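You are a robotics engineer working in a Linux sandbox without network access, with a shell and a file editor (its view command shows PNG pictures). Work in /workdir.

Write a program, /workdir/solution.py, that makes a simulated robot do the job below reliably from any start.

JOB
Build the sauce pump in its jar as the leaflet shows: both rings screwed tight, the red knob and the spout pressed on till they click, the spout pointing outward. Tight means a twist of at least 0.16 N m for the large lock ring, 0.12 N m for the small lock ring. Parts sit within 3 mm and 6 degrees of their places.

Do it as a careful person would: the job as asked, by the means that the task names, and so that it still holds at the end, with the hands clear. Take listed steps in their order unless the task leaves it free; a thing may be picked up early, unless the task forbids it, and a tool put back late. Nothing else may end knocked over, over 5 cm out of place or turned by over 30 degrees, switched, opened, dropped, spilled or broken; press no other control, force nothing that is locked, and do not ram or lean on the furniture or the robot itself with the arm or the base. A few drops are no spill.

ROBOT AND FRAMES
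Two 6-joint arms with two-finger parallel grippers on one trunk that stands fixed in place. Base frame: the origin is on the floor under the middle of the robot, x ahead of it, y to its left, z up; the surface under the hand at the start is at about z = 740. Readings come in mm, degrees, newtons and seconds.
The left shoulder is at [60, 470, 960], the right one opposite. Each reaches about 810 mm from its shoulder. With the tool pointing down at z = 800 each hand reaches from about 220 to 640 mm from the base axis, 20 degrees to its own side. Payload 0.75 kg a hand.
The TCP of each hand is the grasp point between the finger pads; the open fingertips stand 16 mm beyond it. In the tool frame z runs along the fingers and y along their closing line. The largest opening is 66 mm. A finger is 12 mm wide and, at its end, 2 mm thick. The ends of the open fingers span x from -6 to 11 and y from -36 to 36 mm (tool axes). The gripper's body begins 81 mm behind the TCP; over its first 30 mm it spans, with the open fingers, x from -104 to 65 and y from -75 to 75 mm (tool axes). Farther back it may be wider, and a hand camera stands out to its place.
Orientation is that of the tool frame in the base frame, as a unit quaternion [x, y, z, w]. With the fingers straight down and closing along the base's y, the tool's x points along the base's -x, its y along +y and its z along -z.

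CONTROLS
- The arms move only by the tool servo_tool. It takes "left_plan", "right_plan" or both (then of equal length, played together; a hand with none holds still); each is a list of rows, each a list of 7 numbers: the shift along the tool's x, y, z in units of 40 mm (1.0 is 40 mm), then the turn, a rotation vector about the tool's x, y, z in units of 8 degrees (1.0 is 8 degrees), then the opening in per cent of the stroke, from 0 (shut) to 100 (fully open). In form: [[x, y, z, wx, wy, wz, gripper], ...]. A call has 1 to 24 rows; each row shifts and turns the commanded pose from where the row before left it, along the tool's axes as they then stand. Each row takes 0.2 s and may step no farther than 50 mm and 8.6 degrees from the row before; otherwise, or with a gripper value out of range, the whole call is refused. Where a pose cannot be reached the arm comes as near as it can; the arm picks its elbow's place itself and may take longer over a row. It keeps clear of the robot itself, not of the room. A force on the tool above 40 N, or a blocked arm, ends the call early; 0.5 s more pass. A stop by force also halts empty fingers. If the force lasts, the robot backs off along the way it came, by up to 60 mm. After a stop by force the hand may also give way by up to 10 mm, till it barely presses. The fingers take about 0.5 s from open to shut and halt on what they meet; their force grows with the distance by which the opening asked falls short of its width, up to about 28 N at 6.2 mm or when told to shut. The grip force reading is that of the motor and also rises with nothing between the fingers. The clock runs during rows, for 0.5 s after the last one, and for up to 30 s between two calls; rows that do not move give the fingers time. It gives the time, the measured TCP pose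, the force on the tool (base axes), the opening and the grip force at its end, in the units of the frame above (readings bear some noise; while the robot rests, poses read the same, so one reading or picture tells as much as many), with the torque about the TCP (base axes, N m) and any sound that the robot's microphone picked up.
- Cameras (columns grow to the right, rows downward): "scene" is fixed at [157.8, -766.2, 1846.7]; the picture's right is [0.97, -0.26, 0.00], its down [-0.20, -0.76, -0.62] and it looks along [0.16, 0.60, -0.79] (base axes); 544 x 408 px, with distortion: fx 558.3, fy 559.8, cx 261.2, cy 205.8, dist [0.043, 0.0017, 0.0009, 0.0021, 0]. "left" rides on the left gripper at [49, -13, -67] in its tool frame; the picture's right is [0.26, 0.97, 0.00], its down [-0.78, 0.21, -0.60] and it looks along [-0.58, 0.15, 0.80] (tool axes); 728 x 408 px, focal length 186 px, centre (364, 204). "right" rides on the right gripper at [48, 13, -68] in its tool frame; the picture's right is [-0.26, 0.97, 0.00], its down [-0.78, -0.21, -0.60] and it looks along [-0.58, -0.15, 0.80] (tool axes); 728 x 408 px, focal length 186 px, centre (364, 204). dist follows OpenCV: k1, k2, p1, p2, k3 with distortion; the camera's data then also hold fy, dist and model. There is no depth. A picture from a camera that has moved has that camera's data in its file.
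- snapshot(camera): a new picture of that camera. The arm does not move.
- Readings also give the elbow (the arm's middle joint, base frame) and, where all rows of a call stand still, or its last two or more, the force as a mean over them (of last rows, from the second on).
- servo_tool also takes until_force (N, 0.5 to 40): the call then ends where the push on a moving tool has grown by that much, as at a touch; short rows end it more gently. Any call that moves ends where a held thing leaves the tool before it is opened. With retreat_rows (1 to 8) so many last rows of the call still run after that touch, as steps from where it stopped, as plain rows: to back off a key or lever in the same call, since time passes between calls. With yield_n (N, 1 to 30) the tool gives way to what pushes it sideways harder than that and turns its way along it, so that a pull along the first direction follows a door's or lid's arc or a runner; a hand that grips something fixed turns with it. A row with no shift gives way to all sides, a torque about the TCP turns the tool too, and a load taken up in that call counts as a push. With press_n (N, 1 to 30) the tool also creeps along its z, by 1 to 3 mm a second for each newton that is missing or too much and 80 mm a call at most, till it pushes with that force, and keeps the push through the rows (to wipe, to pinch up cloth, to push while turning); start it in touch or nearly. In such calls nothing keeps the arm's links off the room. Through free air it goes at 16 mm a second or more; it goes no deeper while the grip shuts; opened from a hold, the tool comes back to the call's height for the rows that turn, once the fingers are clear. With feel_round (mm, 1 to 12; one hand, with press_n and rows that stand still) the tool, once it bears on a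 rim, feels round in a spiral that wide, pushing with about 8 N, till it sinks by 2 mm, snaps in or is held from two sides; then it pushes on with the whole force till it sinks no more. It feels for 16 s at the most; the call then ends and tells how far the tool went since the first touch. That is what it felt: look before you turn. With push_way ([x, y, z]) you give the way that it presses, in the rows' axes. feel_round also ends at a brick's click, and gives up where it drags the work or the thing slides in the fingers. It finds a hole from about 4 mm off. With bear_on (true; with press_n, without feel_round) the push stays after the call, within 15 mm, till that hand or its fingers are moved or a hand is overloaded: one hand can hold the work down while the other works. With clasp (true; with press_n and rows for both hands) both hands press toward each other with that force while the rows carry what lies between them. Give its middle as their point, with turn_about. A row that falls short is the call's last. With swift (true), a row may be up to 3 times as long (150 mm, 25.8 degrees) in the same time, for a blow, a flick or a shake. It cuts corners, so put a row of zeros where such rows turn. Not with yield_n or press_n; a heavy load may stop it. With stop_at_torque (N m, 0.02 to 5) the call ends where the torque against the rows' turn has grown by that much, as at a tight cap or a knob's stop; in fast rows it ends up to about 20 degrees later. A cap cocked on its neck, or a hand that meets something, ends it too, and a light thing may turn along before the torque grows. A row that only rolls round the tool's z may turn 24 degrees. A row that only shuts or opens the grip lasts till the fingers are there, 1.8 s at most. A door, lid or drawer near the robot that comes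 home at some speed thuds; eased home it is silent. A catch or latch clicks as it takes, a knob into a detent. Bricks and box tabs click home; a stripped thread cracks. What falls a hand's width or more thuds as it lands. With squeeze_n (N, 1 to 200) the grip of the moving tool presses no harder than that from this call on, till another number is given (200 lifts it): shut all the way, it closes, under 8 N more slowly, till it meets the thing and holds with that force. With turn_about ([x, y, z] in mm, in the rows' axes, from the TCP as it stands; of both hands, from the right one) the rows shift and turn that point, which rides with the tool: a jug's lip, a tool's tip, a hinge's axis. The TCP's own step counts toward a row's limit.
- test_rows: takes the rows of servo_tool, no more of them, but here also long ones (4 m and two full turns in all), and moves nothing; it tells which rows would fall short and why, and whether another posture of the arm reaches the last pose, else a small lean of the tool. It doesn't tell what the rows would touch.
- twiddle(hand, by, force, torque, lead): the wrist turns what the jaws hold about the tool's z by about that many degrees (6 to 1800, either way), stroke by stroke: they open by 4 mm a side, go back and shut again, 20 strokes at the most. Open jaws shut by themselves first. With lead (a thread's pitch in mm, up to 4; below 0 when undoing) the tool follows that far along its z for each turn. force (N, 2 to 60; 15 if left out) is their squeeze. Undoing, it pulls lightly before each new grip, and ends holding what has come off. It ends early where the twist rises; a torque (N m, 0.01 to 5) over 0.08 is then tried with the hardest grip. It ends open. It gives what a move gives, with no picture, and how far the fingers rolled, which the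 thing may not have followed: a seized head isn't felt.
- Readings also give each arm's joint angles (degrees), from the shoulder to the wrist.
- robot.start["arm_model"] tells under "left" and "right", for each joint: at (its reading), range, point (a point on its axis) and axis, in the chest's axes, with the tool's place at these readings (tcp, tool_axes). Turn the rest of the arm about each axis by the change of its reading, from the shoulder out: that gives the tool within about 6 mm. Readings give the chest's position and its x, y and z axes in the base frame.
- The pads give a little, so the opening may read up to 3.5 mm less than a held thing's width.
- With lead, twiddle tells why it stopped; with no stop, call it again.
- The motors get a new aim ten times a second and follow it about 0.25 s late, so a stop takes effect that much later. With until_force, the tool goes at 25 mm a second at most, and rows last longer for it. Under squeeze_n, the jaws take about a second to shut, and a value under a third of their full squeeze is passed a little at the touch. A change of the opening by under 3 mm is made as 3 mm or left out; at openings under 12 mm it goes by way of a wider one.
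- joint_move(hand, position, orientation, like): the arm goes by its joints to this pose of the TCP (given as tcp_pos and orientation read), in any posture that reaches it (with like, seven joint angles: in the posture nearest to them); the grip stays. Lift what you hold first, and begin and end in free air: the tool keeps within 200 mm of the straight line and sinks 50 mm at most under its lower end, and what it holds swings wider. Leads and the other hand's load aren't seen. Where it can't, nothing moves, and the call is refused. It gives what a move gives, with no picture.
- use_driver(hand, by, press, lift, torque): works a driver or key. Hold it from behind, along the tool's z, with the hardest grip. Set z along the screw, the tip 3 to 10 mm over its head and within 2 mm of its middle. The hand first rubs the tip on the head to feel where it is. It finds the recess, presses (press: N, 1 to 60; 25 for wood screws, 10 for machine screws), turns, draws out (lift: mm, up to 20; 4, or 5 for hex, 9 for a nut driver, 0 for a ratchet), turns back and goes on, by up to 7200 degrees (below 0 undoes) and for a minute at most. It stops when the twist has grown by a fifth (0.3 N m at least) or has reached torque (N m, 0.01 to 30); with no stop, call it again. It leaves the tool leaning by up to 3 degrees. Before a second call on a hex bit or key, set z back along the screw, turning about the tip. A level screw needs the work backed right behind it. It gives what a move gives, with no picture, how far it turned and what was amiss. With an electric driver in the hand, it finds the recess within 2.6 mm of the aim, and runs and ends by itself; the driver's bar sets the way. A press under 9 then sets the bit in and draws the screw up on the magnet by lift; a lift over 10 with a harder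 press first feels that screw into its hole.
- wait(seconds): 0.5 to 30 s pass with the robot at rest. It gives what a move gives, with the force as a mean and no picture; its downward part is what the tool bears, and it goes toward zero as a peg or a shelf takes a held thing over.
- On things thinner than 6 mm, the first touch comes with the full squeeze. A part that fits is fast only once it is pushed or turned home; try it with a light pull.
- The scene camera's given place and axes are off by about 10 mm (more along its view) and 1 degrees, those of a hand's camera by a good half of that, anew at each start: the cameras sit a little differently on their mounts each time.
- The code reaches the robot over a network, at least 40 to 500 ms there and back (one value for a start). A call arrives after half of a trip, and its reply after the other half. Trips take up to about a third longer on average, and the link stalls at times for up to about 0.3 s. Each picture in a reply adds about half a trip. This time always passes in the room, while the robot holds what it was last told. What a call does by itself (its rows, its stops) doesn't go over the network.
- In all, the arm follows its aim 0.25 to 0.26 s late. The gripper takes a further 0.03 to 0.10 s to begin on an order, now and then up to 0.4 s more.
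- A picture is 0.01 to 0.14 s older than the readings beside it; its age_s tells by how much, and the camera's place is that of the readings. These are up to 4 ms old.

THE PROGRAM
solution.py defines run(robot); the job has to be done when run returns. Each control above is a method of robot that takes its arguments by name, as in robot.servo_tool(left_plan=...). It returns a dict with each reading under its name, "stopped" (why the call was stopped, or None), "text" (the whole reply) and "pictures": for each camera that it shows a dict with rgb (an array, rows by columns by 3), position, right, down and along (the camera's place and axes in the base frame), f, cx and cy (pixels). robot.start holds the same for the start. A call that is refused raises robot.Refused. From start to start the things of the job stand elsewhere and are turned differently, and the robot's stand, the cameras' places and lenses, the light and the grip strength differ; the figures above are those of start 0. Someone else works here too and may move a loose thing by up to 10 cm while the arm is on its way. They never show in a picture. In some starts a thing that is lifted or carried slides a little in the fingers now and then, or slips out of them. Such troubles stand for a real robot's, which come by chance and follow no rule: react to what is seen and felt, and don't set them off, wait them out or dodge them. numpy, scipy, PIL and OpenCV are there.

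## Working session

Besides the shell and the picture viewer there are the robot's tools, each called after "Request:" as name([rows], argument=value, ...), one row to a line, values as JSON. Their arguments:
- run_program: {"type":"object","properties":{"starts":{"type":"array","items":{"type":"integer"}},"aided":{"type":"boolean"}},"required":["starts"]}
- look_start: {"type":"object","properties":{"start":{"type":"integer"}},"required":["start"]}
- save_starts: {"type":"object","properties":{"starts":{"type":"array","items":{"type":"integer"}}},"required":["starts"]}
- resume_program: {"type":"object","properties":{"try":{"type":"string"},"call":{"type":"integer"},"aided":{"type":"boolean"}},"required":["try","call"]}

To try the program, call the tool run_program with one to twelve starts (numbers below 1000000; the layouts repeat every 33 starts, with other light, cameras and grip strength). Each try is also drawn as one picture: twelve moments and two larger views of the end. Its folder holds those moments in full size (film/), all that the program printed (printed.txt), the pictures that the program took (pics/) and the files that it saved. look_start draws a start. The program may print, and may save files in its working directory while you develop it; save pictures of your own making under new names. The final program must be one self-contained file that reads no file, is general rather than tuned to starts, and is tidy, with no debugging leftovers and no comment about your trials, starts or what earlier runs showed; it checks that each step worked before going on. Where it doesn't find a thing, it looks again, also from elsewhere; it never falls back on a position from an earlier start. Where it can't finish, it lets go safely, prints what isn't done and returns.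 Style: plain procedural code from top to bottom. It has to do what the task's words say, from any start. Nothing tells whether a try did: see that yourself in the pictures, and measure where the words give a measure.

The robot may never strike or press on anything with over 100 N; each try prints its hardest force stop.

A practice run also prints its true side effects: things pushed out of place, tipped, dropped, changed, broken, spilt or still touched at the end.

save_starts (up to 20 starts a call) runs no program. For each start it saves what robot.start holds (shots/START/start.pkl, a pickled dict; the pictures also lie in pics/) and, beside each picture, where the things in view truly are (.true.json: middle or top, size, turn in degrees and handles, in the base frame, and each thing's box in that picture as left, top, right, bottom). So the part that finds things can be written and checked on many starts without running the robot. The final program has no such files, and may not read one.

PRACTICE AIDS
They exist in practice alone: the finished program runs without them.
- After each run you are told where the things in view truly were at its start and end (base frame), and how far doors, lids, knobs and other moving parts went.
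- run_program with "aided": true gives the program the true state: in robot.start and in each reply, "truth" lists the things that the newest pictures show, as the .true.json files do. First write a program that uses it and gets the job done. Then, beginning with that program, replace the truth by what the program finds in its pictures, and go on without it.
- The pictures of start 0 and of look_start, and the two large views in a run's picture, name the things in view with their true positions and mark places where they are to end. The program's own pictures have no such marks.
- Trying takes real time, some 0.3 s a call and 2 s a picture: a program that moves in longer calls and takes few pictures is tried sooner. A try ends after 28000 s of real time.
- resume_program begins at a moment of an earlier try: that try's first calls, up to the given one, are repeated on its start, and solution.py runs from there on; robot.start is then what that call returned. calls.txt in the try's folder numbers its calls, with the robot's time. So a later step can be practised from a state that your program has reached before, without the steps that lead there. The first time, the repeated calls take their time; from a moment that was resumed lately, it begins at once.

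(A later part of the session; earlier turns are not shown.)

```bash
cd /workdir; cat src/a_kin.py src/a_shapes.py src/b_cam.py
```

```text
"""Builds the sauce pump in its jar, step by step as the leaflet shows.

Lengths are in mm. A pose is a 4 x 4 matrix in the base frame. "True" poses are
the readings corrected by the joint offsets that the hand cameras reveal.
"""
from functools import cache

import cv2
import numpy as np
from scipy import ndimage
from scipy.spatial.transform import Rotation

HANDS = ("left", "right")
UPPER_ARM, ELBOW_OFFSET, FOREARM, HAND = np.hypot(300, 60), np.arctan2(60, 300), 300.0, 200.0
JOINT_LOW = np.radians([-170, -100, 6, -170, 12, -170])
JOINT_HIGH = np.radians([170, 68, 172, 170, 123, 170])
STROKE = 66.0
UP = np.array([0.0, 0.0, 1.0])

state = {"table": 740.0}
arms = {hand: {} for hand in HANDS}
places = {}
built = []


# ---------------------------------------------------------------- geometry

def turn(axis, angle):
    i, j = [(1, 2), (2, 0), (0, 1)][axis]
    matrix = np.eye(3)
    matrix[i, i] = matrix[j, j] = np.cos(angle)
    matrix[j, i] = np.sin(angle)
    matrix[i, j] = -matrix[j, i]
    return matrix


def make_pose(position, rotation=np.eye(3)):
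    pose = np.eye(4)
    pose[:3, :3], pose[:3, 3] = rotation, position
    return pose


def upright(x, y, z, yaw=0.0):
    return make_pose([x, y, z], turn(2, yaw))


def inverse(pose):
    return make_pose(-pose[:3, :3].T @ pose[:3, 3], pose[:3, :3].T)


def shifted(pose, shift):
    return make_pose(pose[:3, 3] + shift, pose[:3, :3])


def small_pose(values):
    return make_pose(values[:3], cv2.Rodrigues(np.array(values[3:6], float))[0])


def nudge(frame, values):
    return frame @ small_pose(values) @ inverse(frame)


def apply(pose, points):
    return np.asarray(points) @ pose[:3, :3].T + pose[:3, 3]


def unit(vectors):
    return vectors / np.maximum(np.linalg.norm(vectors, axis=-1, keepdims=True), 1e-9)


def wrap(angle):
    return (angle + np.pi) % (2 * np.pi) - np.pi


def yaw_of(pose):
    return np.arctan2(pose[1, 0], pose[0, 0])


def tilt_of(pose):
    return np.degrees(np.arccos(np.clip(pose[2, 2], -1, 1)))


def pointing(heading, lean=0.0, roll=0.0):
    """Tool axes: fingers down, leaning toward heading (degrees), the camera behind them."""
    return turn(2, np.radians(heading)) @ turn(1, np.radians(180 - lean)) @ turn(2, np.radians(roll))


def robust_fit(residuals, values, spread, scales, prior=None):
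    """Gauss-Newton with Cauchy weights of the given scales and a Gaussian prior."""
    values, spread = np.array(values, float), np.asarray(spread, float)
    prior = values.copy() if prior is None else prior
    for scale in scales:
        miss = residuals(values)
        slopes = np.array([(residuals(values + step) - miss) / 1e-4 for step in np.diag(spread * 1e-4)]).T
        weights = 1 / (scale ** 2 + miss ** 2)
        normal = slopes.T @ (slopes * weights[:, None]) + np.eye(len(values))
        values -= spread * np.linalg.solve(normal, slopes.T @ (miss * weights) + (values - prior) / spread)
    return values, spread * np.sqrt(np.diag(np.linalg.inv(normal)))


# ---------------------------------------------------------------- the arms

def forward(hand, joints):
    forearm = turn(2, joints[0]) @ turn(1, joints[1] + joints[2])
    rotation = forearm @ turn(2, joints[3]) @ turn(1, joints[4]) @ turn(2, joints[5])
    return make_pose(elbow_of(hand, joints) + FOREARM * forearm[:, 2] + HAND * rotation[:, 2], rotation)


def elbow_of(hand, joints):
    slope = joints[1] + ELBOW_OFFSET
    way = [np.sin(slope) * np.cos(joints[0]), np.sin(slope) * np.sin(joints[0]), np.cos(slope)]
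    return arms[hand]["shoulder"] + UPPER_ARM * np.array(way)


def joints_for(hand, pose):
    wrist = pose[:3, 3] - HAND * pose[:3, 2] - arms[hand]["shoulder"]
    span = min(np.linalg.norm(wrist), UPPER_ARM + FOREARM)
    waist = np.arctan2(wrist[1], wrist[0])
    rise = np.arccos(np.clip((UPPER_ARM ** 2 + span ** 2 - FOREARM ** 2) / (2 * UPPER_ARM * span), -1, 1))
    bend = np.arccos(np.clip((span ** 2 - UPPER_ARM ** 2 - FOREARM ** 2) / (2 * UPPER_ARM * FOREARM), -1, 1))
    shoulder = np.arctan2(np.hypot(*wrist[:2]), wrist[2]) - rise - ELBOW_OFFSET
    elbow = bend + ELBOW_OFFSET
    rest = (turn(2, waist) @ turn(1, shoulder + elbow)).T @ pose[:3, :3]
    return np.array([waist, shoulder, elbow, np.arctan2(rest[1, 2], rest[0, 2]),
                     np.arccos(np.clip(rest[2, 2], -1, 1)), np.arctan2(rest[2, 1], -rest[2, 0])])


def readings_for(hand, pose):
    """The joint readings at which the hand truly has this pose."""
    return joints_for(hand, shifted(pose, -arms[hand]["base"])) - arms[hand]["offsets"]


def reach_margin(hand, pose):
    """Degrees to the nearest joint limit or to the stretched elbow; below 0 out of reach."""
    joints = readings_for(hand, pose)
    stretch = joints[2] + min(arms[hand]["offsets"][2], 0) - ELBOW_OFFSET - np.radians(11)
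    return np.degrees(min(stretch, (joints - JOINT_LOW).min(), (JOINT_HIGH - joints).min()))


def read_pose(reply, hand):
    return make_pose(reply[hand + "_tcp_pos"], Rotation.from_quat(reply[hand + "_orientation"]).as_matrix())


def true_pose(hand, joints=None):
    joints = arms[hand]["joints"] if joints is None else joints
    return shifted(forward(hand, joints + arms[hand]["offsets"]), arms[hand]["base"])


def camera_pose(picture):
    axes = np.column_stack([picture["right"], picture["down"], picture["along"]])
    return make_pose(picture["position"], Rotation.from_matrix(axes).as_matrix())


# ---------------------------------------------------------------- shapes

def outline(half_x, half_y, corner, z, x=0.0):
    """A closed rectangle with round corners, lying level."""
    angles = (np.arange(33) + 0.5) * np.pi / 16
    way = np.column_stack([np.cos(angles), np.sin(angles)])
    flat = np.sign(way) * [half_x - corner, half_y - corner] + corner * 1.003 * way + [x, 0]
    return np.column_stack([flat, np.full(33, float(z))])


def circle(radius, z, x=0.0):
    return outline(radius, radius, radius, z, x)


def solid(low, high):
    """The convex body between two rings of corners, with its planes: the sides first, then both ends."""
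    if np.allclose(low[0], low[-1]):
        low, high = low[:-1], high[:-1]
    normals = np.cross(np.roll(low, -1, 0) - low + np.roll(high, -1, 0) - high, high - low)
    ends = [np.cross(ring[len(ring) // 4] - ring[0], ring[len(ring) // 2] - ring[0]) for ring in (low, high)]
    normals, through = unit(np.vstack([normals, *ends])), np.vstack([low, low[0], high[0]])
    normals *= np.sign(((through - (low + high).mean(0) / 2) * normals).sum(1))[:, None]
    return {"rings": (low, high), "planes": np.column_stack([normals, -(normals * through).sum(1)])}


def slab(half_x, half_y, corner, low, high, x=0.0):
    return solid(outline(half_x, half_y, corner, low, x), outline(half_x, half_y, corner, high, x))


def post(radius, low, high, x=0.0):
    return slab(radius, radius, radius, low, high, x)


def pipe(radius, start, end):
    axes = Rotation.align_vectors(np.subtract(end, start), UP)[0].as_matrix()
    return solid(*(circle(radius, 0) @ axes.T + point for point in (start, end)))


def block(x, y, z):
    return solid(*(np.array([[x[i], y[j], height] for i, j in ((0, 0), (1, 0), (1, 1), (0, 1))], float) for height in z))


def rims(*solids):
    return [np.vstack([ring, ring[:1]]) for piece in solids for ring in piece["rings"]]


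def make_shape(solids, lines=(), sides=None, clear=(), **more):
    """solids hide what is behind them, clear ones only stand in the way; lines and sides show as edges."""
    bulk = [*solids, *clear]
    corners = np.vstack([ring for piece in bulk for ring in piece["rings"]])
    return {"solids": solids, "lines": list(lines), "sides": solids if sides is None else sides, "bulk": bulk,
            "corners": corners, "middle": (corners.min(0) + corners.max(0)) / 2, "channels": np.float32([1, 1, 0.6]), **more}


def turned_shape(steps, hole=None, **more):
    """A round part from its steps, each (radius, low, high), and the hole in its top."""
    solids = [post(*step) for step in steps]
    return make_shape(solids, rims(*solids) + ([circle(hole, steps[-1][2])] if hole else []), **more)


def ball_shape(radius):
    return make_shape([post(0.85 * radius, 0, 2 * radius)], sides=[], mirror=radius, channels=np.float32([0, 2, 1]))


LARGE_TUBE, SMALL_TUBE, TUBE_TOP = -30.0, 36.3, 132.0
SPOUT_BEND = [(0, 0, 33), (0, 0, 48), (3.5, 0, 56.5), (12, 0, 60), (47, 0, 60), (56, 0, 56.5), (68.5, 0, 40)]

SHAPES = {
    "jar": make_shape([slab(80, 55, 19, 0, 10.2)], rims(slab(80, 55, 19, 0, 10.2)) + [outline(69.4, 44.4, 12, 112)],
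                      clear=[slab(70, 45, 12, 0, 112)]),
    "body": make_shape([slab(52, 21, 11, 0, 14), post(18, 14, TUBE_TOP, LARGE_TUBE), post(11.5, 14, TUBE_TOP, SMALL_TUBE)],
                       [outline(52, 21, 11, 14), circle(18, TUBE_TOP, LARGE_TUBE), circle(14.8, TUBE_TOP, LARGE_TUBE),
                        circle(11.5, TUBE_TOP, SMALL_TUBE), circle(8.9, TUBE_TOP, SMALL_TUBE)], []),
    "large ball": ball_shape(9.5),
    "small ball": ball_shape(7),
    "spring": turned_shape([(13.7, 0, 45)]),
    "rod": make_shape([post(14.7, 0, 10), post(5, 10, 113.5)], rims(post(14.7, 0, 10)) + [circle(3.7, 115)]),
    "lid": make_shape([slab(72, 47, 13.5, 5, 9), slab(57, 25, 12, 9, 22, -1)],
                      rims(slab(72, 47, 13.5, 5, 9)) + [outline(57, 25, 12, 22, -1), circle(18.8, 22, LARGE_TUBE),
                                                        circle(12.2, 22, SMALL_TUBE)], [], clear=[slab(66, 41, 10, 0, 5)]),
    "bush": turned_shape([(14, 0, 7.3), (17.5, 7.3, 10.7), (8.6, 10.7, 22.7)], 5.5),
    "large ring": turned_shape([(23.5, 0, 28)], 10.1),
    "small ring": turned_shape([(16.7, 0, 15)], 12.2),
    "first collar": turned_shape([(12, 0, 10.3)], 5.3),
    "second collar": turned_shape([(12, 0, 10.3)], 5.3),
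    "spout": make_shape([post(7.5, 0, 16), post(11.5, 16, 31)] + [pipe(6, *ends) for ends in zip(SPOUT_BEND, SPOUT_BEND[1:])],
                        rims(post(11.5, 16, 31)) + [circle(7.5, 0)]),
    "knob": make_shape([post(19.8, 0, 16.5), solid(circle(19.8, 16.5), circle(9, 21.5))], rims(post(19.8, 0, 16.5)),
                       [post(19.8, 0, 16.5)]),
}

# Sections of a finger from its tip back: z, then x from back to front, then y from the inner face out.
FINGER = [(15, -1.2, 8.1, 0, 1.5), (-25, -15.6, 16.4, 3.9, 19.3), (-42, -22, 21, 5.6, 29), (-60, -28, 21, 7.3, 29),
          (-81, -28, 20, 7.3, 29)]
FINGER_EDGES = [(-24.44, 6.37, -50), (-1.13, 0, 14.71), (8.05, 0.17, 15.13), (8.05, 1.38, 15.13), (16.26, 19.19, -25)]
PAD = np.array([2.0, 0, 11])
# The bulky parts of a hand: its camera, its body and its wrist.
PALM = [block((28, 66), (-34, 34), (-81, -56)), block((-104, 65), (-75, 75), (-150, -81)), block((-45, 45), (-45, 45), (-240, -150))]


# ---------------------------------------------------------------- pictures

def place_view(view):
    view["tool"] = true_pose(view["hand"], view["joints"])
    view["pose"] = view["tool"] @ arms[view["hand"]]["mount"]
    return view


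def pixel_rays(view, pixels):
    flat = (np.asarray(pixels, float) - view["centre"]) / view["f"]
    return unit(np.concatenate([flat, np.ones_like(flat[..., :1])], -1))


def project(view, points):
    local = (points - view["pose"][:3, 3]) @ view["pose"][:3, :3]
    return local[..., :2] / np.maximum(local[..., 2:], 1e-3) * view["f"] + view["centre"]


def sample(image, pixels):
    pixels = pixels.astype(np.float32)
    return cv2.remap(image, pixels[..., 0], pixels[..., 1], cv2.INTER_LINEAR, borderMode=cv2.BORDER_REPLICATE)


def tones(view):
    """The picture as log brightness, green over red and green over blue."""
    if "tones" not in view:
        red, green, blue = np.log(cv2.GaussianBlur(view["rgb"].astype(np.float32), (0, 0), 0.6) + 25).transpose(2, 0, 1)
        view["tones"] = np.dstack([0.3 * red + 0.5 * green + 0.2 * blue, green - red, green - blue])
    return view["tones"]


@cache
def finger_solids(width):
    solids = []
    for side in (1, -1):
        rings = [np.array([[x, side * (width / 2 + y), z] for x, y in
                           ((back, inner), (front, inner), (front, outer), (back, outer))])
                 for z, back, front, inner, outer in FINGER]
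        solids += [solid(low, high) for low, high in zip(rings[1:], rings)]
    return solids


def finger_mask(view):
    """1 where the picture shows something else than the fingers."""
    if "clear" not in view:
        mask = np.ones(view["rgb"].shape[:2], np.uint8)
        for piece in finger_solids(view["width"]):
            corners = project(view, apply(view["tool"], np.vstack(piece["rings"])))
            cv2.fillConvexPoly(mask, cv2.convexHull(np.clip(corners, -9000, 9000).round().astype(np.int32)), 0)
        view["clear"] = cv2.erode(mask, np.ones((7, 7)))
    return view["clear"]


# ---------------------------------------------------------------- fitting shapes to edges

def hidden(points, eye, solids, margin):
    """Which points have one of the convex solids, grown by the margin, between them and the eye."""
    result = np.zeros(len(points), bool)
    for piece in solids:
        normals, offsets = piece["planes"][:, :3], piece["planes"][:, 3] - margin
        here, there = points @ normals.T + offsets, normals @ eye + offsets
        share = here / np.where(here == there, 1e-9, here - there)
        result |= np.where(here > there, share, 0).max(1).clip(0) < np.where(here <= there, share, 1).min(1).clip(None, 1)
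    return result


def along(line, spacing):
    """Evenly spaced points of a polyline, with its direction at each."""
    lengths = np.r_[0, np.cumsum(np.linalg.norm(np.diff(line, axis=0), axis=1))]
    count = int(np.clip(lengths[-1] / spacing, 2, 70))
    places = (np.arange(count) + 0.5) / count * lengths[-1]
    before, after = (np.array([np.interp(places + step, lengths, axis) for axis in line.T]).T for step in (-0.5, 0.5))
    return np.hstack([(before + after) / 2, unit(after - before)])


def visible_edges(shape, pose, view, names):
    """Points and directions of the shape's edges that the view can show, in the shape's frame."""
    eye = apply(inverse(pose), view["pose"][:3, 3])
    spacing = max(1.5, 3 * np.linalg.norm(eye - shape["middle"]) / view["f"])
    lines = list(shape["lines"])
    for piece in shape["sides"]:
        low, high = piece["rings"]
        facing = piece["planes"][:-2] @ np.r_[eye, 1] > 0
        lines += [np.array([low[k], high[k]]) for k in np.flatnonzero(facing != np.roll(facing, 1))]
    if "mirror" in shape:
        axis = unit(unit(eye - shape["middle"]) + pose[2, :3])
        lines.append(shape["middle"] + shape["mirror"] * (0.6 * axis + Rotation.align_vectors(axis, UP)[0].apply(circle(0.8, 0))))
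    edges = np.vstack([along(line, spacing) for line in lines])
    if "mirror" not in shape:
        edges = edges[~hidden(edges[:, :3], eye, shape["solids"], -0.25)]
    for name, (place, solids) in {"fingers": (view["tool"], finger_solids(view["width"])), **view["things"]}.items():
        if name not in names:
            local = inverse(place)
            edges = edges[~hidden(apply(local @ pose, edges[:, :3]), apply(local, view["pose"][:3, 3]), solids, 0.7)]
    pixels = project(view, apply(pose, edges[:, :3]))
    return edges[((pixels > 3) & (pixels < np.array(view["rgb"].shape[1::-1]) - 4)).all(1)]


def edge_profiles(shape, pose, view, names, reach, frame):
    """For each edge point: how its picture moves with the pose, and the contrast across the edge."""
    edges = visible_edges(shape, pose, view, names)
    points = edges[:, :3]
    pixels = project(view, apply(pose, points))
    way = unit(project(view, apply(pose, points + 0.1 * edges[:, 3:])) - pixels)
    across = way[:, ::-1] * [1, -1]
    slopes = [((project(view, apply(pose @ nudge(frame, step), points)) - pixels) * across).sum(1) / 1e-4
              for step in np.eye(6) * 1e-4]
    steps = np.arange(-2 * reach - 1, 2 * reach + 2) / 2
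    if len(points) == 0:
        return np.zeros((0, 6)), np.zeros((0, len(steps) - 2))
    places = pixels[:, None] + across[:, None] * steps[:, None]
    values = sum(sample(tones(view), places + shift * way[:, None]) for shift in (-1, 0, 1)) / 3
    return np.array(slopes).T, np.linalg.norm((values[:, 2:] - values[:, :-2]) * shape["channels"], axis=2)


def fit_edges(shape, poses, views, spread, names, search=20, frame=np.eye(4)):
    """Moves the shape of the named things, posed for each view, onto the edges in the pictures.

    spread is how far it may be off, along and about the frame's axes. Returns the
    correction, the share of edge points that were found, and their number.
    """
    spread, moved = np.asarray(spread, float) + 1e-6, np.zeros(6)
    random = np.random.default_rng(0)
    for stage, reach in enumerate((search, 5, 4) if search else (5, 4)):
        found = [edge_profiles(shape, pose @ nudge(frame, moved), view, names, reach, frame)
                 for pose, view in zip(poses, views)]
        slopes, contrast = np.vstack([f[0] for f in found]) * spread, np.vstack([f[1] for f in found])
        if len(slopes) < 8:
            return np.eye(4), 0.0, 0
        strength = contrast ** 2 / (contrast ** 2 + 0.07 ** 2)
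        rows, offsets, guess = np.arange(len(slopes)), np.arange(-2 * reach, 2 * reach + 1) / 2, np.zeros(6)
        if search and stage == 0:
            some = rows[:: 1 + len(rows) // 400]
            crowd = np.zeros((1, 6))
            for width, blur in ((1, reach / 4), (0.4, reach / 6), (0.15, reach / 12), (0.05, 1)):
                smooth = ndimage.gaussian_filter1d(strength, blur) - ndimage.gaussian_filter1d(strength, 4 * blur + 4)
                smooth[:, [0, -1]] = 0
                crowd = np.vstack([crowd, np.resize(crowd, (900, 6)) + width * random.normal(size=(900, 6))])
                columns = np.clip(2 * (crowd @ slopes[some].T + reach) + 0.5, 0, 4 * reach).astype(int)
                crowd = crowd[np.argsort(0.002 * (crowd ** 2).sum(1) - smooth[some, columns].mean(1))[:20]]
            guess = crowd[0]
        for scale in (1.5, 1.0, 0.7, 0.7):
            weighted = np.sqrt(contrast) * np.exp(-0.5 * ((offsets - (slopes @ guess)[:, None]) / (1.5 * scale)) ** 2)
            weighted[:, 1:-1] *= (contrast[:, 1:-1] >= contrast[:, 2:]) & (contrast[:, 1:-1] > contrast[:, :-2])
            best = weighted[:, 1:-1].argmax(1) + 1
            before, peak, after = (contrast[rows, best + k] for k in (-1, 0, 1))
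            target = offsets[best] + np.clip(0.25 * (after - before) / np.maximum(2 * peak - before - after, 1e-6), -0.3, 0.3)
            support = strength[rows, best] / (1 + ((target - slopes @ guess) / scale) ** 2) ** 2
            weights = support * 0.5
            guess = np.linalg.solve(slopes.T @ (slopes * weights[:, None]) + np.eye(6), slopes.T @ (weights * target) - moved / spread)
        moved += guess * spread
    return nudge(frame, moved), support.mean(), len(support)
```

```bash
cd /workdir; cat src/c_calib.py src/d_move.py
```

```text
# ---------------------------------------------------------------- calibration

def find_mount(hand, views):
    """Finds where the camera sits on the hand from the outline of the fingers."""
    line = np.array(FINGER_EDGES) + [0, views[0]["width"] / 2, 0]
    lines = [piece * [1, side, 1] for side in (1, -1) for piece in (line[:2], line[1:3], line[3:])]
    shape = {**make_shape(finger_solids(views[0]["width"]), lines, []), "solids": []}
    tries = [(start, *fit_edges(shape, [view["tool"] @ start for view in views], views, [4, 4, 4] + [0.007] * 3, ["fingers"], 40))
             for start in map(make_pose, [np.zeros(3), *(6 * np.eye(3)), *(-6 * np.eye(3))])]
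    start, correction, share, _ = max(tries, key=lambda found: found[2])
    arms[hand]["mount"] = inverse(start @ correction) @ arms[hand]["mount"]
    return share


def find_features(view, pitch):
    """SIFT features of the picture as a camera would see it that looks ahead and down by the pitch."""
    size, focal = 900, 290.0
    axes = (turn(1, np.radians(90 + pitch)) @ turn(2, -np.pi / 2)).T @ view["pose"][:3, :3]
    flat = (np.dstack(np.meshgrid(np.arange(size), np.arange(size))) - size / 2) / focal
    rays = np.dstack([flat, np.ones((size, size))]) @ axes
    pixels = (rays[..., :2] / np.maximum(rays[..., 2:], 1e-3) * view["f"] + view["centre"]).astype(np.float32)
    grey = cv2.remap(cv2.cvtColor(view["rgb"], cv2.COLOR_RGB2GRAY), pixels, None, cv2.INTER_CUBIC)
    mask = cv2.erode(cv2.remap(finger_mask(view), pixels, None, cv2.INTER_NEAREST), np.ones((11, 11)))
    sift = cv2.SIFT_create(900, contrastThreshold=0.025)
    points = {point.pt: cv2.KeyPoint(*point.pt, point.size, 0, point.response, point.octave) for point in sift.detect(grey, mask)}
    points, words = sift.compute(grey, [point for point in points.values() if point.size > 2.2])
    if words is None:
        return np.zeros((0, 3)), np.zeros((0, 128), np.float32)
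    flat = (np.array([point.pt for point in points]) - 0.25 - size / 2) / focal
    return unit(np.column_stack([flat, np.ones(len(flat))]) @ axes), np.sqrt(words / words.sum(1, keepdims=True).clip(1))


def plane_miss(first, second, baseline):
    """How far two rays are from meeting, as an angle."""
    across_first, across_second = np.cross(baseline, first), np.cross(baseline, second)
    size = np.sqrt((across_first ** 2).sum(-1) + (across_second ** 2).sum(-1))
    return (across_first * second).sum(-1) / np.maximum(size, 1e-9)


def match_features(views, features):
    pairs = []
    for i in range(len(views)):
        for j in range(i):
            (rays_i, words_i), (rays_j, words_j) = features[i], features[j]
            pose_i, pose_j = views[i]["pose"], views[j]["pose"]
            if min(len(rays_i), len(rays_j)) < 10 or not 30 < np.linalg.norm(pose_i[:3, 3] - pose_j[:3, 3]) < 450:
                continue
            likeness = words_i @ words_j.T
            rows, best = np.arange(len(rays_i)), likeness.argmax(1)
            top, mutual = likeness[rows, best], likeness.argmax(0)[best] == rows
            likeness[rows, best] = 0
            miss = plane_miss(rays_i @ pose_i[:3, :3].T, rays_j[best] @ pose_j[:3, :3].T, pose_j[:3, 3] - pose_i[:3, 3])
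            good = np.flatnonzero(mutual & (1 - top < 0.5 * (1 - likeness.max(1))) & (top > 0.92) & (abs(miss) < 0.2))
            pairs += [(i, j, *rays_i[k], *rays_j[best[k]]) for k in good[:: 1 + len(good) // 80]]
    return np.array(pairs).reshape(-1, 8)


def calibrate(views):
    """Finds the joint offsets with which the rays of matched features meet; returns how many do."""
    for hand in HANDS:
        find_mount(hand, [place_view(view) for view in views if view["hand"] == hand][:6])
    mounts = [arms[hand]["mount"] for hand in HANDS]
    pairs = np.vstack([match_features(views, [find_features(place_view(view), pitch) for view in views]) for pitch in (30, 90)])
    first, second = pairs[:, 0].astype(int), pairs[:, 1].astype(int)

    def misses(values):
        for hand, mount, own in zip(HANDS, mounts, values.reshape(2, -1)):
            arms[hand].update(offsets=own[:6], mount=mount @ small_pose(own[6:12]), base=own[12:])
        poses = np.array([place_view(view)["pose"] for view in views])
        return plane_miss(np.einsum("nij,nj->ni", poses[first, :3, :3], pairs[:, 2:5]),
                          np.einsum("nij,nj->ni", poses[second, :3, :3], pairs[:, 5:8]),
                          poses[second, :3, 3] - poses[first, :3, 3])

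    spread = np.tile(np.r_[np.radians([1, 0.2, 0.2, 2.5, 2.5, 2.5]), [0.3] * 3, np.radians([0.15] * 3), [1.5] * 3], 2)
    values, _ = robust_fit(misses, np.zeros(30), spread / 8, np.r_[np.geomspace(0.06, 0.002, 14), [0.002] * 4])
    state["calibration"] = values, misses(values)
    return (abs(misses(values)) < 0.003).sum()


# ---------------------------------------------------------------- moving

# Friction holds each joint back by about this much, whichever way it turns.
PLAY = np.radians([0.1, 0.68, 0.34, 0.14, 0.15, 0.14])
# The joints sag by this much more for each 100 mm that the wrist is farther out.
SAG = np.radians([0, -0.3, 0.26, 0, -0.15, 0])
STIFFNESS = np.array([72e3, 255e3, 280e3, 48e3, 75e3, 20e3])


def start_arms(robot):
    state["robot"] = robot
    for hand in HANDS:
        pose = read_pose(robot.start, hand)
        mount = inverse(pose) @ camera_pose(robot.start["pictures"][hand])
        shoulder = np.add(robot.start["arm_model"][hand]["point"][1], robot.start["chest position"])
        arms[hand].update({"shoulder": shoulder, "base": np.zeros(3), "offsets": np.zeros(6), "mount": mount,
                           "given mount": mount, "command": pose, "opening": STROKE, "way": np.zeros(6),
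                           "lag": np.radians([0, -0.4, 0, 0, 0, 0]), "load": None, "grip": None})
    take_readings(robot.start)
    state["view"] = view_of("left", robot.start["pictures"]["left"])


def take_readings(reply):
    for hand in HANDS:
        arm = arms[hand]
        arm["joints"] = joints_for(hand, read_pose(reply, hand))
        arm["width"] = reply[hand + "_grip_width"]
        arm["force"] = np.array(reply[hand + "_wrist_force"])
        if arm["load"]:
            places[arm["load"]] = true_pose(hand) @ arm["grip"]
    state["reply"] = reply
    return reply


def forget_command(hand):
    """After a stop, or a call that steers by itself, the command lies at the measured pose."""
    arms[hand]["command"] = forward(hand, arms[hand]["joints"])


def rows_through(hand, poses):
    rows, last = [], arms[hand]["command"]
    for pose in poses:
        step = inverse(last) @ pose
        spin = Rotation.from_matrix(step[:3, :3]).as_rotvec()
        widest = 23 if abs(step[:3, 3]).max() < 1e-6 and abs(spin[:2]).max() < 1e-6 else 8.3
        count = int(max(np.linalg.norm(step[:3, 3]) / 48, np.degrees(np.linalg.norm(spin)) / widest)) + 1
        for k in range(count):
            shift = Rotation.from_rotvec(-spin * k / count).apply(step[:3, 3] / count)
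            rows.append([*(shift / 40).round(8).tolist(), *(np.degrees(spin) / 8 / count).round(8).tolist(),
                         float(100 * arms[hand]["opening"] / STROKE)])
        last = pose
    return rows


def send(commands, **options):
    """Plays commanded poses, {hand: [pose, ...]}; returns why the robot stopped, or None."""
    rows = {hand: rows_through(hand, poses) for hand, poses in commands.items()}
    length = max(map(len, rows.values()))
    for own in rows.values():
        own += [[0.0] * 6 + own[-1][6:]] * (length - len(own))
    for first in range(0, length, 24):
        plans = {hand + "_plan": own[first:first + 24] for hand, own in rows.items()}
        reply = take_readings(state["robot"].servo_tool(**plans, **options))
        if reply["stopped"] or "out of reach" in reply["text"]:
            for hand in commands:
                forget_command(hand)
            return reply["stopped"] or "out of reach"
    for hand, poses in commands.items():
        arms[hand]["command"] = poses[-1]
    return None


def joints_along(hand, start, goal, stride):
    """Joint readings on the straight way from one true pose to another; the wrist rolls within its range."""
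    first, last = readings_for(hand, start), readings_for(hand, goal)
    swing = np.degrees(np.arccos(np.clip(start[:3, 2] @ goal[:3, 2], -1, 1)))
    twist = np.degrees(abs(wrap(last[0] - first[0]) - last[5] + first[5]))
    count = int(max(np.linalg.norm(goal[:3, 3] - start[:3, 3]) / stride, np.hypot(swing, twist) / 7.5)) + 1
    path = []
    for share in np.arange(1, count + 1) / count:
        blend = start + share * (goal - start)
        joints = readings_for(hand, make_pose(blend[:3, 3], np.outer(unit(blend[:3, 2]), UP)))
        joints[5] = first[5] + share * (last[5] - first[5])
        path.append(joints)
    return path


def commands_along(hand, goals, stride, push):
    """Commanded poses that lead each joint by its sag, its friction and its share of a push straight down."""
    arm, commands = arms[hand], []
    before, start = arm["joints"], true_pose(hand)
    for goal in goals:
        for joints in joints_along(hand, start, goal, stride):
            moving = abs(joints - before) > np.radians([0.03, 0.04, 0.05, 0.1, 0.1, 0.2])
            arm["way"] = np.where(moving, np.sign(joints - before), arm["way"])
            before = np.where(moving, joints, before)
            heights = [apply(forward(hand, joints + step), PAD)[2] for step in [np.zeros(6), *(1e-4 * np.eye(6))]]
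            strain = push * (heights[0] - np.array(heights[1:])) / 1e-4 / STIFFNESS
            arm["way"] = np.where(abs(strain) > PLAY / 2, np.sign(strain), arm["way"])
            out = UPPER_ARM * np.sin(joints[1] + ELBOW_OFFSET) + FOREARM * np.sin(joints[1] + joints[2])
            led = joints + arm["lag"] + SAG * (out - 450) / 100 + arm["way"] * PLAY + strain
            led[2] = max(led[2], ELBOW_OFFSET + 0.12)
            commands.append(forward(hand, led))
        start = goal
    return commands


def move_both(goals, stride=40.0, free=True, push=0.0, **options):
    """Moves the hands through true poses, {hand: [pose, ...]}; in free air it learns how they sag."""
    commands = {hand: commands_along(hand, poses, stride, push) for hand, poses in goals.items()}
    stopped = send({hand: poses + poses[-1:] for hand, poses in commands.items()}, **options)
    if free and not push and not stopped:
        for hand, poses in goals.items():
            miss = readings_for(hand, poses[-1]) - arms[hand]["joints"]
            arms[hand]["lag"] = np.clip(arms[hand]["lag"] + 0.7 * miss, -0.035, 0.035)
    return stopped


def move(hand, *goals, **options):
    return move_both({hand: goals}, **options)


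def aim_at(hand, goal, tip):
    """The goal or, where the tool already stands almost so, its present pose moved to bring the tip there."""
    pose = true_pose(hand)
    if Rotation.from_matrix(pose[:3, :3].T @ goal[:3, :3]).magnitude() > np.radians(0.8):
        return goal
    return shifted(pose, apply(goal, tip) - apply(pose, tip))


def settle(hand, goal, tip=PAD, within=0.7, heights=()):
    """Comes down by way of the heights over the goal, till a point of the tool rests where the goal has it."""
    for height in (*heights, 0):
        move(hand, aim_at(hand, shifted(goal, height * UP), tip), stride=12)
        log('      step', height, apply(true_pose(hand), tip) - apply(goal, tip) - height * UP)  #dev
    for _ in range(4):
        miss = apply(goal, tip) - apply(true_pose(hand), tip)
        if np.hypot(*miss[:2]) < within and abs(miss[2]) < 1.6 or move(hand, aim_at(hand, goal, tip), stride=12):
            break
        log('      settle', apply(true_pose(hand), tip) - apply(goal, tip))  #dev


def set_opening(hand, opening, rows=1, **options):
    arms[hand]["opening"] = float(np.clip(opening, 0, STROKE))
    send({hand: [arms[hand]["command"]] * rows}, **options)
    return arms[hand]["width"]


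def roll(hand, angle, step, **options):
    """Rolls the hand about its own axis, by so many degrees a row."""
    angles = np.linspace(0, np.radians(angle), int(np.ceil(abs(angle) / step)) + 1)[1:]
    return send({hand: [arms[hand]["command"] @ upright(0, 0, 0, part) for part in angles]}, **options)


def view_of(hand, picture):
    rotation = camera_pose(picture)[:3, :3] @ arms[hand]["given mount"][:3, :3].T
    joints = joints_for(hand, make_pose(state["reply"][hand + "_tcp_pos"], rotation))
    return place_view({"hand": hand, "rgb": np.asarray(picture["rgb"]), "f": picture["f"], "joints": joints,
                       "centre": np.array([picture["cx"], picture["cy"]]) - 0.5, "width": arms[hand]["width"],
                       "things": {name: (pose, SHAPES[name]["solids"]) for name, pose in places.items()}})


def look(hand):
    return view_of(hand, state["robot"].snapshot(camera=hand)["pictures"][hand])


# Hand poses of the first look round: x, y to the hand's own side, height, heading toward the middle, lean.
SURVEY = [(300, 110, 230, 0, 0), (380, 110, 210, 10, 35), (450, 150, 200, 70, 10), (450, 230, 200, -10, 20),
          (440, 330, 230, 50, 30), (490, 440, 200, 10, 25), (330, 430, 210, -20, 10), (290, 290, 220, 20, 30),
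          (380, 220, 240, -60, 10)]


def survey():
    views = [view_of(hand, state["robot"].start["pictures"][hand]) for hand in HANDS]
    for k in range(len(SURVEY)):
        goals = {}
        for hand, side, ahead in (("left", 1, 4), ("right", -1, 0)):
            x, y, height, heading, lean = SURVEY[(k + ahead) % len(SURVEY)]
            goals[hand] = [make_pose([x, side * y, state["table"] + height], pointing(-side * heading, lean))]
        move_both(goals)
        views += [look(hand) for hand in HANDS]
    return views
```

```bash
cd /workdir; cat src/e_plan.py src/g_hand.py
```

```text
# ---------------------------------------------------------------- keeping clear

@cache
def skin(name):
    """Points all over a part."""
    points = []
    for piece in SHAPES[name]["bulk"]:
        low, high = piece["rings"]
        rings = [low + share * (high - low) for share in np.linspace(0, 1, int(np.linalg.norm(high - low, axis=1).max() / 14) + 2)]
        rings += [high.mean(0) + share * (high - high.mean(0)) for share in (0.25, 0.6)]
        points += [along(np.vstack([ring, ring[:1]]), 5)[:, :3] for ring in rings]
    return np.vstack(points)


def obstacles(*without):
    held = [arms[hand]["load"] for hand in HANDS]
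    return np.vstack([state["clutter"], *(apply(pose, skin(name)) for name, pose in places.items()
                                          if name not in without and name not in held)])


def gap(points, solids):
    """About how far the nearest of the points is from the convex solids."""
    corners = np.vstack([ring for piece in solids for ring in piece["rings"]])
    points = points[((points > corners.min(0) - 40) & (points < corners.max(0) + 40)).all(1)]
    return min((piece["planes"][:, :3] @ points.T + piece["planes"][:, 3:]).max(0).min(initial=40) for piece in solids)


def room(hand, pose, width, points):
    """The gap between the points and the hand at this pose; bulky parts count as 8 mm nearer."""
    local = apply(inverse(pose), points)
    floor = apply(pose, np.vstack([piece["rings"][1] for piece in PALM]))[:, 2].min() - state["table"]
    wrist, elbow = pose[:3, 3] - HAND * pose[:3, 2], elbow_of(hand, joints_for(hand, pose))
    high = points[points[:, 2] > min(wrist[2], elbow[2]) - 90] - wrist
    share = np.clip(high @ (elbow - wrist) / FOREARM ** 2, 0, 1)
    forearm = np.linalg.norm(high - share[:, None] * (elbow - wrist), axis=1).min(initial=100) - 45
    return min(gap(local, finger_solids(round(width))), min(gap(local, PALM), floor, forearm) - 8)


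def pose_cost(hand, pose, rise, width, points):
    """How awkward it is to come down to this pose from above; endless where it cannot be done."""
    margin = min(reach_margin(hand, shifted(pose, height * UP)) for height in (0, rise))
    if margin < 2:
        return np.inf
    free = min(room(hand, shifted(pose, height * UP), width, points) for height in (0, 30))
    return np.inf if free < 1.5 else 20 / (margin + 2) + 20 / (free + 1) + (readings_for(hand, pose)[5] / 2.5) ** 2


def raised(hand, pose, height):
    """The pose lifted to the height, drawn in and straightened as far as the arm needs it."""
    pose = shifted(pose, max(height - pose[2, 3], 0) * UP)
    inward = unit((arms[hand]["shoulder"] - pose[:3, 3]) * [1, 1, 0])
    lean = Rotation.align_vectors(-UP, pose[:3, 2])[0].as_rotvec()
    for pull in range(0, 300, 15):
        for share in (0, 0.35, 0.7, 1):
            trial = make_pose(pose[:3, 3] + pull * inward, Rotation.from_rotvec(share * lean).as_matrix() @ pose[:3, :3])
            if reach_margin(hand, trial) > 2:
                return trial
    return pose


def route_room(hand, poses, points):
    """The least gap of the hand and its load on the way through the poses; near both ends less will do."""
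    arm = arms[hand]
    path = [true_pose(hand, joints) for start, goal in zip(poses, poses[1:]) for joints in joints_along(hand, start, goal, 25)]
    least = 40
    for pose in path:
        free = room(hand, pose, arm["width"], points)
        if arm["load"]:
            load, shape = pose @ arm["grip"], SHAPES[arm["load"]]
            free = min(free, gap(apply(inverse(load), points), shape["bulk"]), apply(load, shape["corners"])[:, 2].min() - state["table"])
        from_end = min(np.linalg.norm(pose[:3, 3] - end[:3, 3]) for end in (poses[0], poses[-1]))
        least = min(least, free + max(0, 22 - from_end / 3), 40 if reach_margin(hand, pose) > -1 else -20)
    return least


def home_pose(hand):
    return make_pose([300, arms[hand]["shoulder"][1] * 0.85, state["table"] + 260], pointing(0))


def route(hand, goal):
    """The lowest way to the goal that passes well over everything."""
    start, points = true_pose(hand), obstacles()
    low = min(start[2, 3], goal[2, 3])
    ways = [[raised(hand, start, low + rise), raised(hand, goal, low + rise)] for rise in (0, 40, 80, 130, 180, 240, 300)]
    ways = [[]] + ways + [[first, raised(hand, home_pose(hand), first[2, 3]), last] for first, last in ways]
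    best = (-np.inf, [])
    for way in ways:
        best = max(best, (route_room(hand, [start, *way, goal], points), way), key=lambda found: found[0])
        if best[0] > 20:
            break
    if best[0] < 2:
        raise RuntimeError("no clear way for the %s hand" % hand)
    return [pose for pose in best[1] if min(abs(pose - end).max() for end in (start, goal)) > 0.01] + [goal]


def go(hand, goal):
    stopped = move(hand, *route(hand, goal), stride=25.0 if arms[hand]["load"] else 40.0)
    if stopped and stopped != "out of reach":
        raise RuntimeError("the %s hand was stopped: %s" % (hand, stopped))


def make_way(hand):
    """Takes the other hand to its own side."""
    other = HANDS[hand == "left"]
    if abs(true_pose(other)[1, 3]) < 330:
        go(other, home_pose(other))


# ---------------------------------------------------------------- choosing grasps

# Where each part is taken, how wide it is there, and the headings of the hand that suit it.
ANY = range(0, 360, 15)
GRIPS = {
    "jar": [((0, side * 43.5, 92), 3, (0, 180)) for side in (1, -1)] + [((side * 68.5, 0, 92), 3, (90, 270)) for side in (1, -1)],
    "body": [((LARGE_TUBE, 0, 118), 36, ANY)], "large ball": [((0, 0, 9), 19, ANY)], "small ball": [((0, 0, 7.5), 14, ANY)],
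    "spring": [((0, 0, 32), 27, ANY)], "rod": [((0, 0, 88), 10, ANY)], "lid": [((x, 0, 17.5), 50, (0, 180)) for x in (0, -15, 15)],
    "bush": [((0, 0, 18.5), 17, ANY)], "large ring": [((0, 0, 15), 47, ANY)], "small ring": [((0, 0, 9), 33, ANY)],
    "first collar": [((0, 0, 7.5), 24, ANY)], "second collar": [((0, 0, 7.5), 24, ANY)],
    "spout": [((0, 0, 25), 23, (90, 270))], "knob": [((0, 0, 9.5), 40, ANY)],
}
ROUND = [name for name in SHAPES if name not in ("jar", "body", "lid", "spout")]
HOVER = 22.0


def grasps(name, leans):
    for point, width, headings in GRIPS[name]:
        for heading in headings:
            for lean in leans:
                rotation = pointing(heading, lean)
                yield make_pose(point - rotation @ PAD, rotation), width


def turns_of(pose, step=15):
    return [pose @ upright(0, 0, 0, angle) for angle in np.radians(range(0, 360, step))]


def hover_rise(name, place, grasp):
    """How far over the grasp the fingertips are clear of the part."""
    return apply(place, SHAPES[name]["corners"])[:, 2].max() - apply(place @ grasp, PAD)[2] + HOVER + 6


def plan(name, place, goals, rise, leans=(0, 15, 30, 45, -15, -30), hands=HANDS):
    """The least awkward way to take a part from its place to one of the goals, or None."""
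    around = obstacles(name)
    scenes = np.vstack([around, apply(place, skin(name))]), around
    known, best = {}, {"cost": np.inf}

    def cost(hand, pose, height, width, scene):
        key = hand, scene, (pose.round(2) + 0.0).tobytes()
        if key not in known:
            known[key] = pose_cost(hand, pose, height, width, scenes[scene]) + (np.arccos(np.clip(-pose[2, 2], -1, 1)) / 0.55) ** 2
        return known[key]

    for hand in hands:
        for grasp, width in grasps(name, leans):
            taking = cost(hand, place @ grasp, hover_rise(name, place, grasp), min(width + 14, STROKE), 0)
            for goal in goals if taking < best["cost"] and abs((place @ grasp)[2, 1]) < 0.3 else []:
                total = taking + cost(hand, goal @ grasp, rise + HOVER, width + 8, 1)
                if total < best["cost"]:
                    best = {"cost": total, "hand": hand, "grasp": grasp, "width": width, "goal": goal}
    return best if "hand" in best else None


# ---------------------------------------------------------------- handling

def refit(name, views, spread, search=14):
    """Corrects the place of a part from pictures; returns the share of its edges that were found."""
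    before = places[name]
    correction, share, count = fit_edges(SHAPES[name], [before] * len(views), views, spread, [name], search)
    places[name] = before @ correction
    log('   refit', name, ps(places[name]), 'moved', correction[:3, 3], 'share %.2f n %d' % (share, count))  #dev
    return share


def refit_load(hand, views, search=10):
    """Corrects how the load sits between the fingers."""
    arm = arms[hand]
    correction, share, count = fit_edges(SHAPES[arm["load"]], [view["tool"] @ arm["grip"] for view in views], views,
                                         [2, 0.7, 1.5, 0.015, 0.04, 0.02], [arm["load"]], search,
                                         inverse(arm["grip"]) @ make_pose(PAD))
    frame = inverse(arm["grip"]) @ make_pose(PAD); c = inverse(frame) @ correction @ frame  #dev
    log('   in hand', arm["load"], c[:3, 3], np.degrees(Rotation.from_matrix(c[:3, :3]).as_rotvec()), 'share %.2f n %d' % (share, count))  #dev
    arm["grip"] = arm["grip"] @ correction
    places[arm["load"]] = true_pose(hand) @ arm["grip"]
    return share


def resting_spread(name, shift):
    return [shift, shift, 1.0, 0, 0, 0 if name in ROUND else shift / 150]


def pick(name, way):
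    hand, grasp, arm = way["hand"], way["grasp"], arms[way["hand"]]
    TAG[0] = 'pick ' + name; log('PICK', name, hand, 'cost %.1f' % way["cost"], ps(places[name] @ grasp))  #dev
    make_way(hand)
    lift = hover_rise(name, places[name], grasp) * UP
    arm["opening"] = STROKE
    go(hand, shifted(places[name] @ grasp, lift))
    if refit(name, [look(hand)], resting_spread(name, 5)) < 0.2:
        take_readings(state['robot'].wait(seconds=3)); look(hand); retruth(name); go(hand, shifted(places[name] @ grasp, lift)); refit(name, [look(hand)], resting_spread(name, 5))  #dev
    arm["opening"] = min(way["width"] + 14, STROKE)
    settle(hand, places[name] @ grasp, within=1.2, heights=(lift[2] - 12, lift[2] - 20, 5))
    log('   at grasp, miss', apply(true_pose(hand), PAD) - apply(places[name] @ grasp, PAD))  #dev
    width = set_opening(hand, 0)
    log('   width', width, state["reply"][hand + "_finger_force"])  #dev
    grip = inverse(true_pose(hand)) @ places[name]
    arm.update(load=name, grip=shifted(grip, [0, -apply(grip @ grasp, PAD)[1], 0]))
    move(hand, shifted(true_pose(hand), 30 * UP), stride=12)
    refit_load(hand, [look(hand)])
    say_truth(name); log('      mine', ps(places[name]), 'width', arm["width"])  #dev


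def viewpoint(hand, pose, target):
    """A pose near the given one from which the camera sees the target past the load."""
    arm, found = arms[hand], []
    side = unit(pose[:3, 1] * [1, 1, 0])
    points = obstacles()
    for ahead, aside in ((20, 0), (35, 0), (15, 45), (15, -45), (0, 90), (0, -90)):
        tool = shifted(pose, ahead * np.cross(side, UP) + aside * side + 6 * UP)
        if reach_margin(hand, tool) > 1 and room(hand, tool, arm["width"], points) > 5:
            things = {name: (tool @ arm["grip"] if name == arm["load"] else place, SHAPES[name]["solids"]) for name, place in places.items()}
            view = {**state["view"], "tool": tool, "pose": tool @ arm["mount"], "width": arm["width"], "things": things}
            found.append((len(visible_edges(SHAPES[target], places[target], view, [target])) / (1 + abs(aside) / 70 + ahead / 200), tool))
    return max(found, key=lambda item: item[0])[1] if found else pose


def tool_for(hand, pose):
    return pose @ inverse(arms[hand]["grip"])


def let_go(hand, width):
    arm = arms[hand]
    name, arm["load"] = arm["load"], None
    set_opening(hand, width + 9, rows=2)
    top = max(apply(places[name], SHAPES[name]["corners"])[:, 2].max(), true_pose(hand)[2, 3])
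    move(hand, shifted(true_pose(hand), (top + 36 - true_pose(hand)[2, 3]) * UP), stride=15)
```

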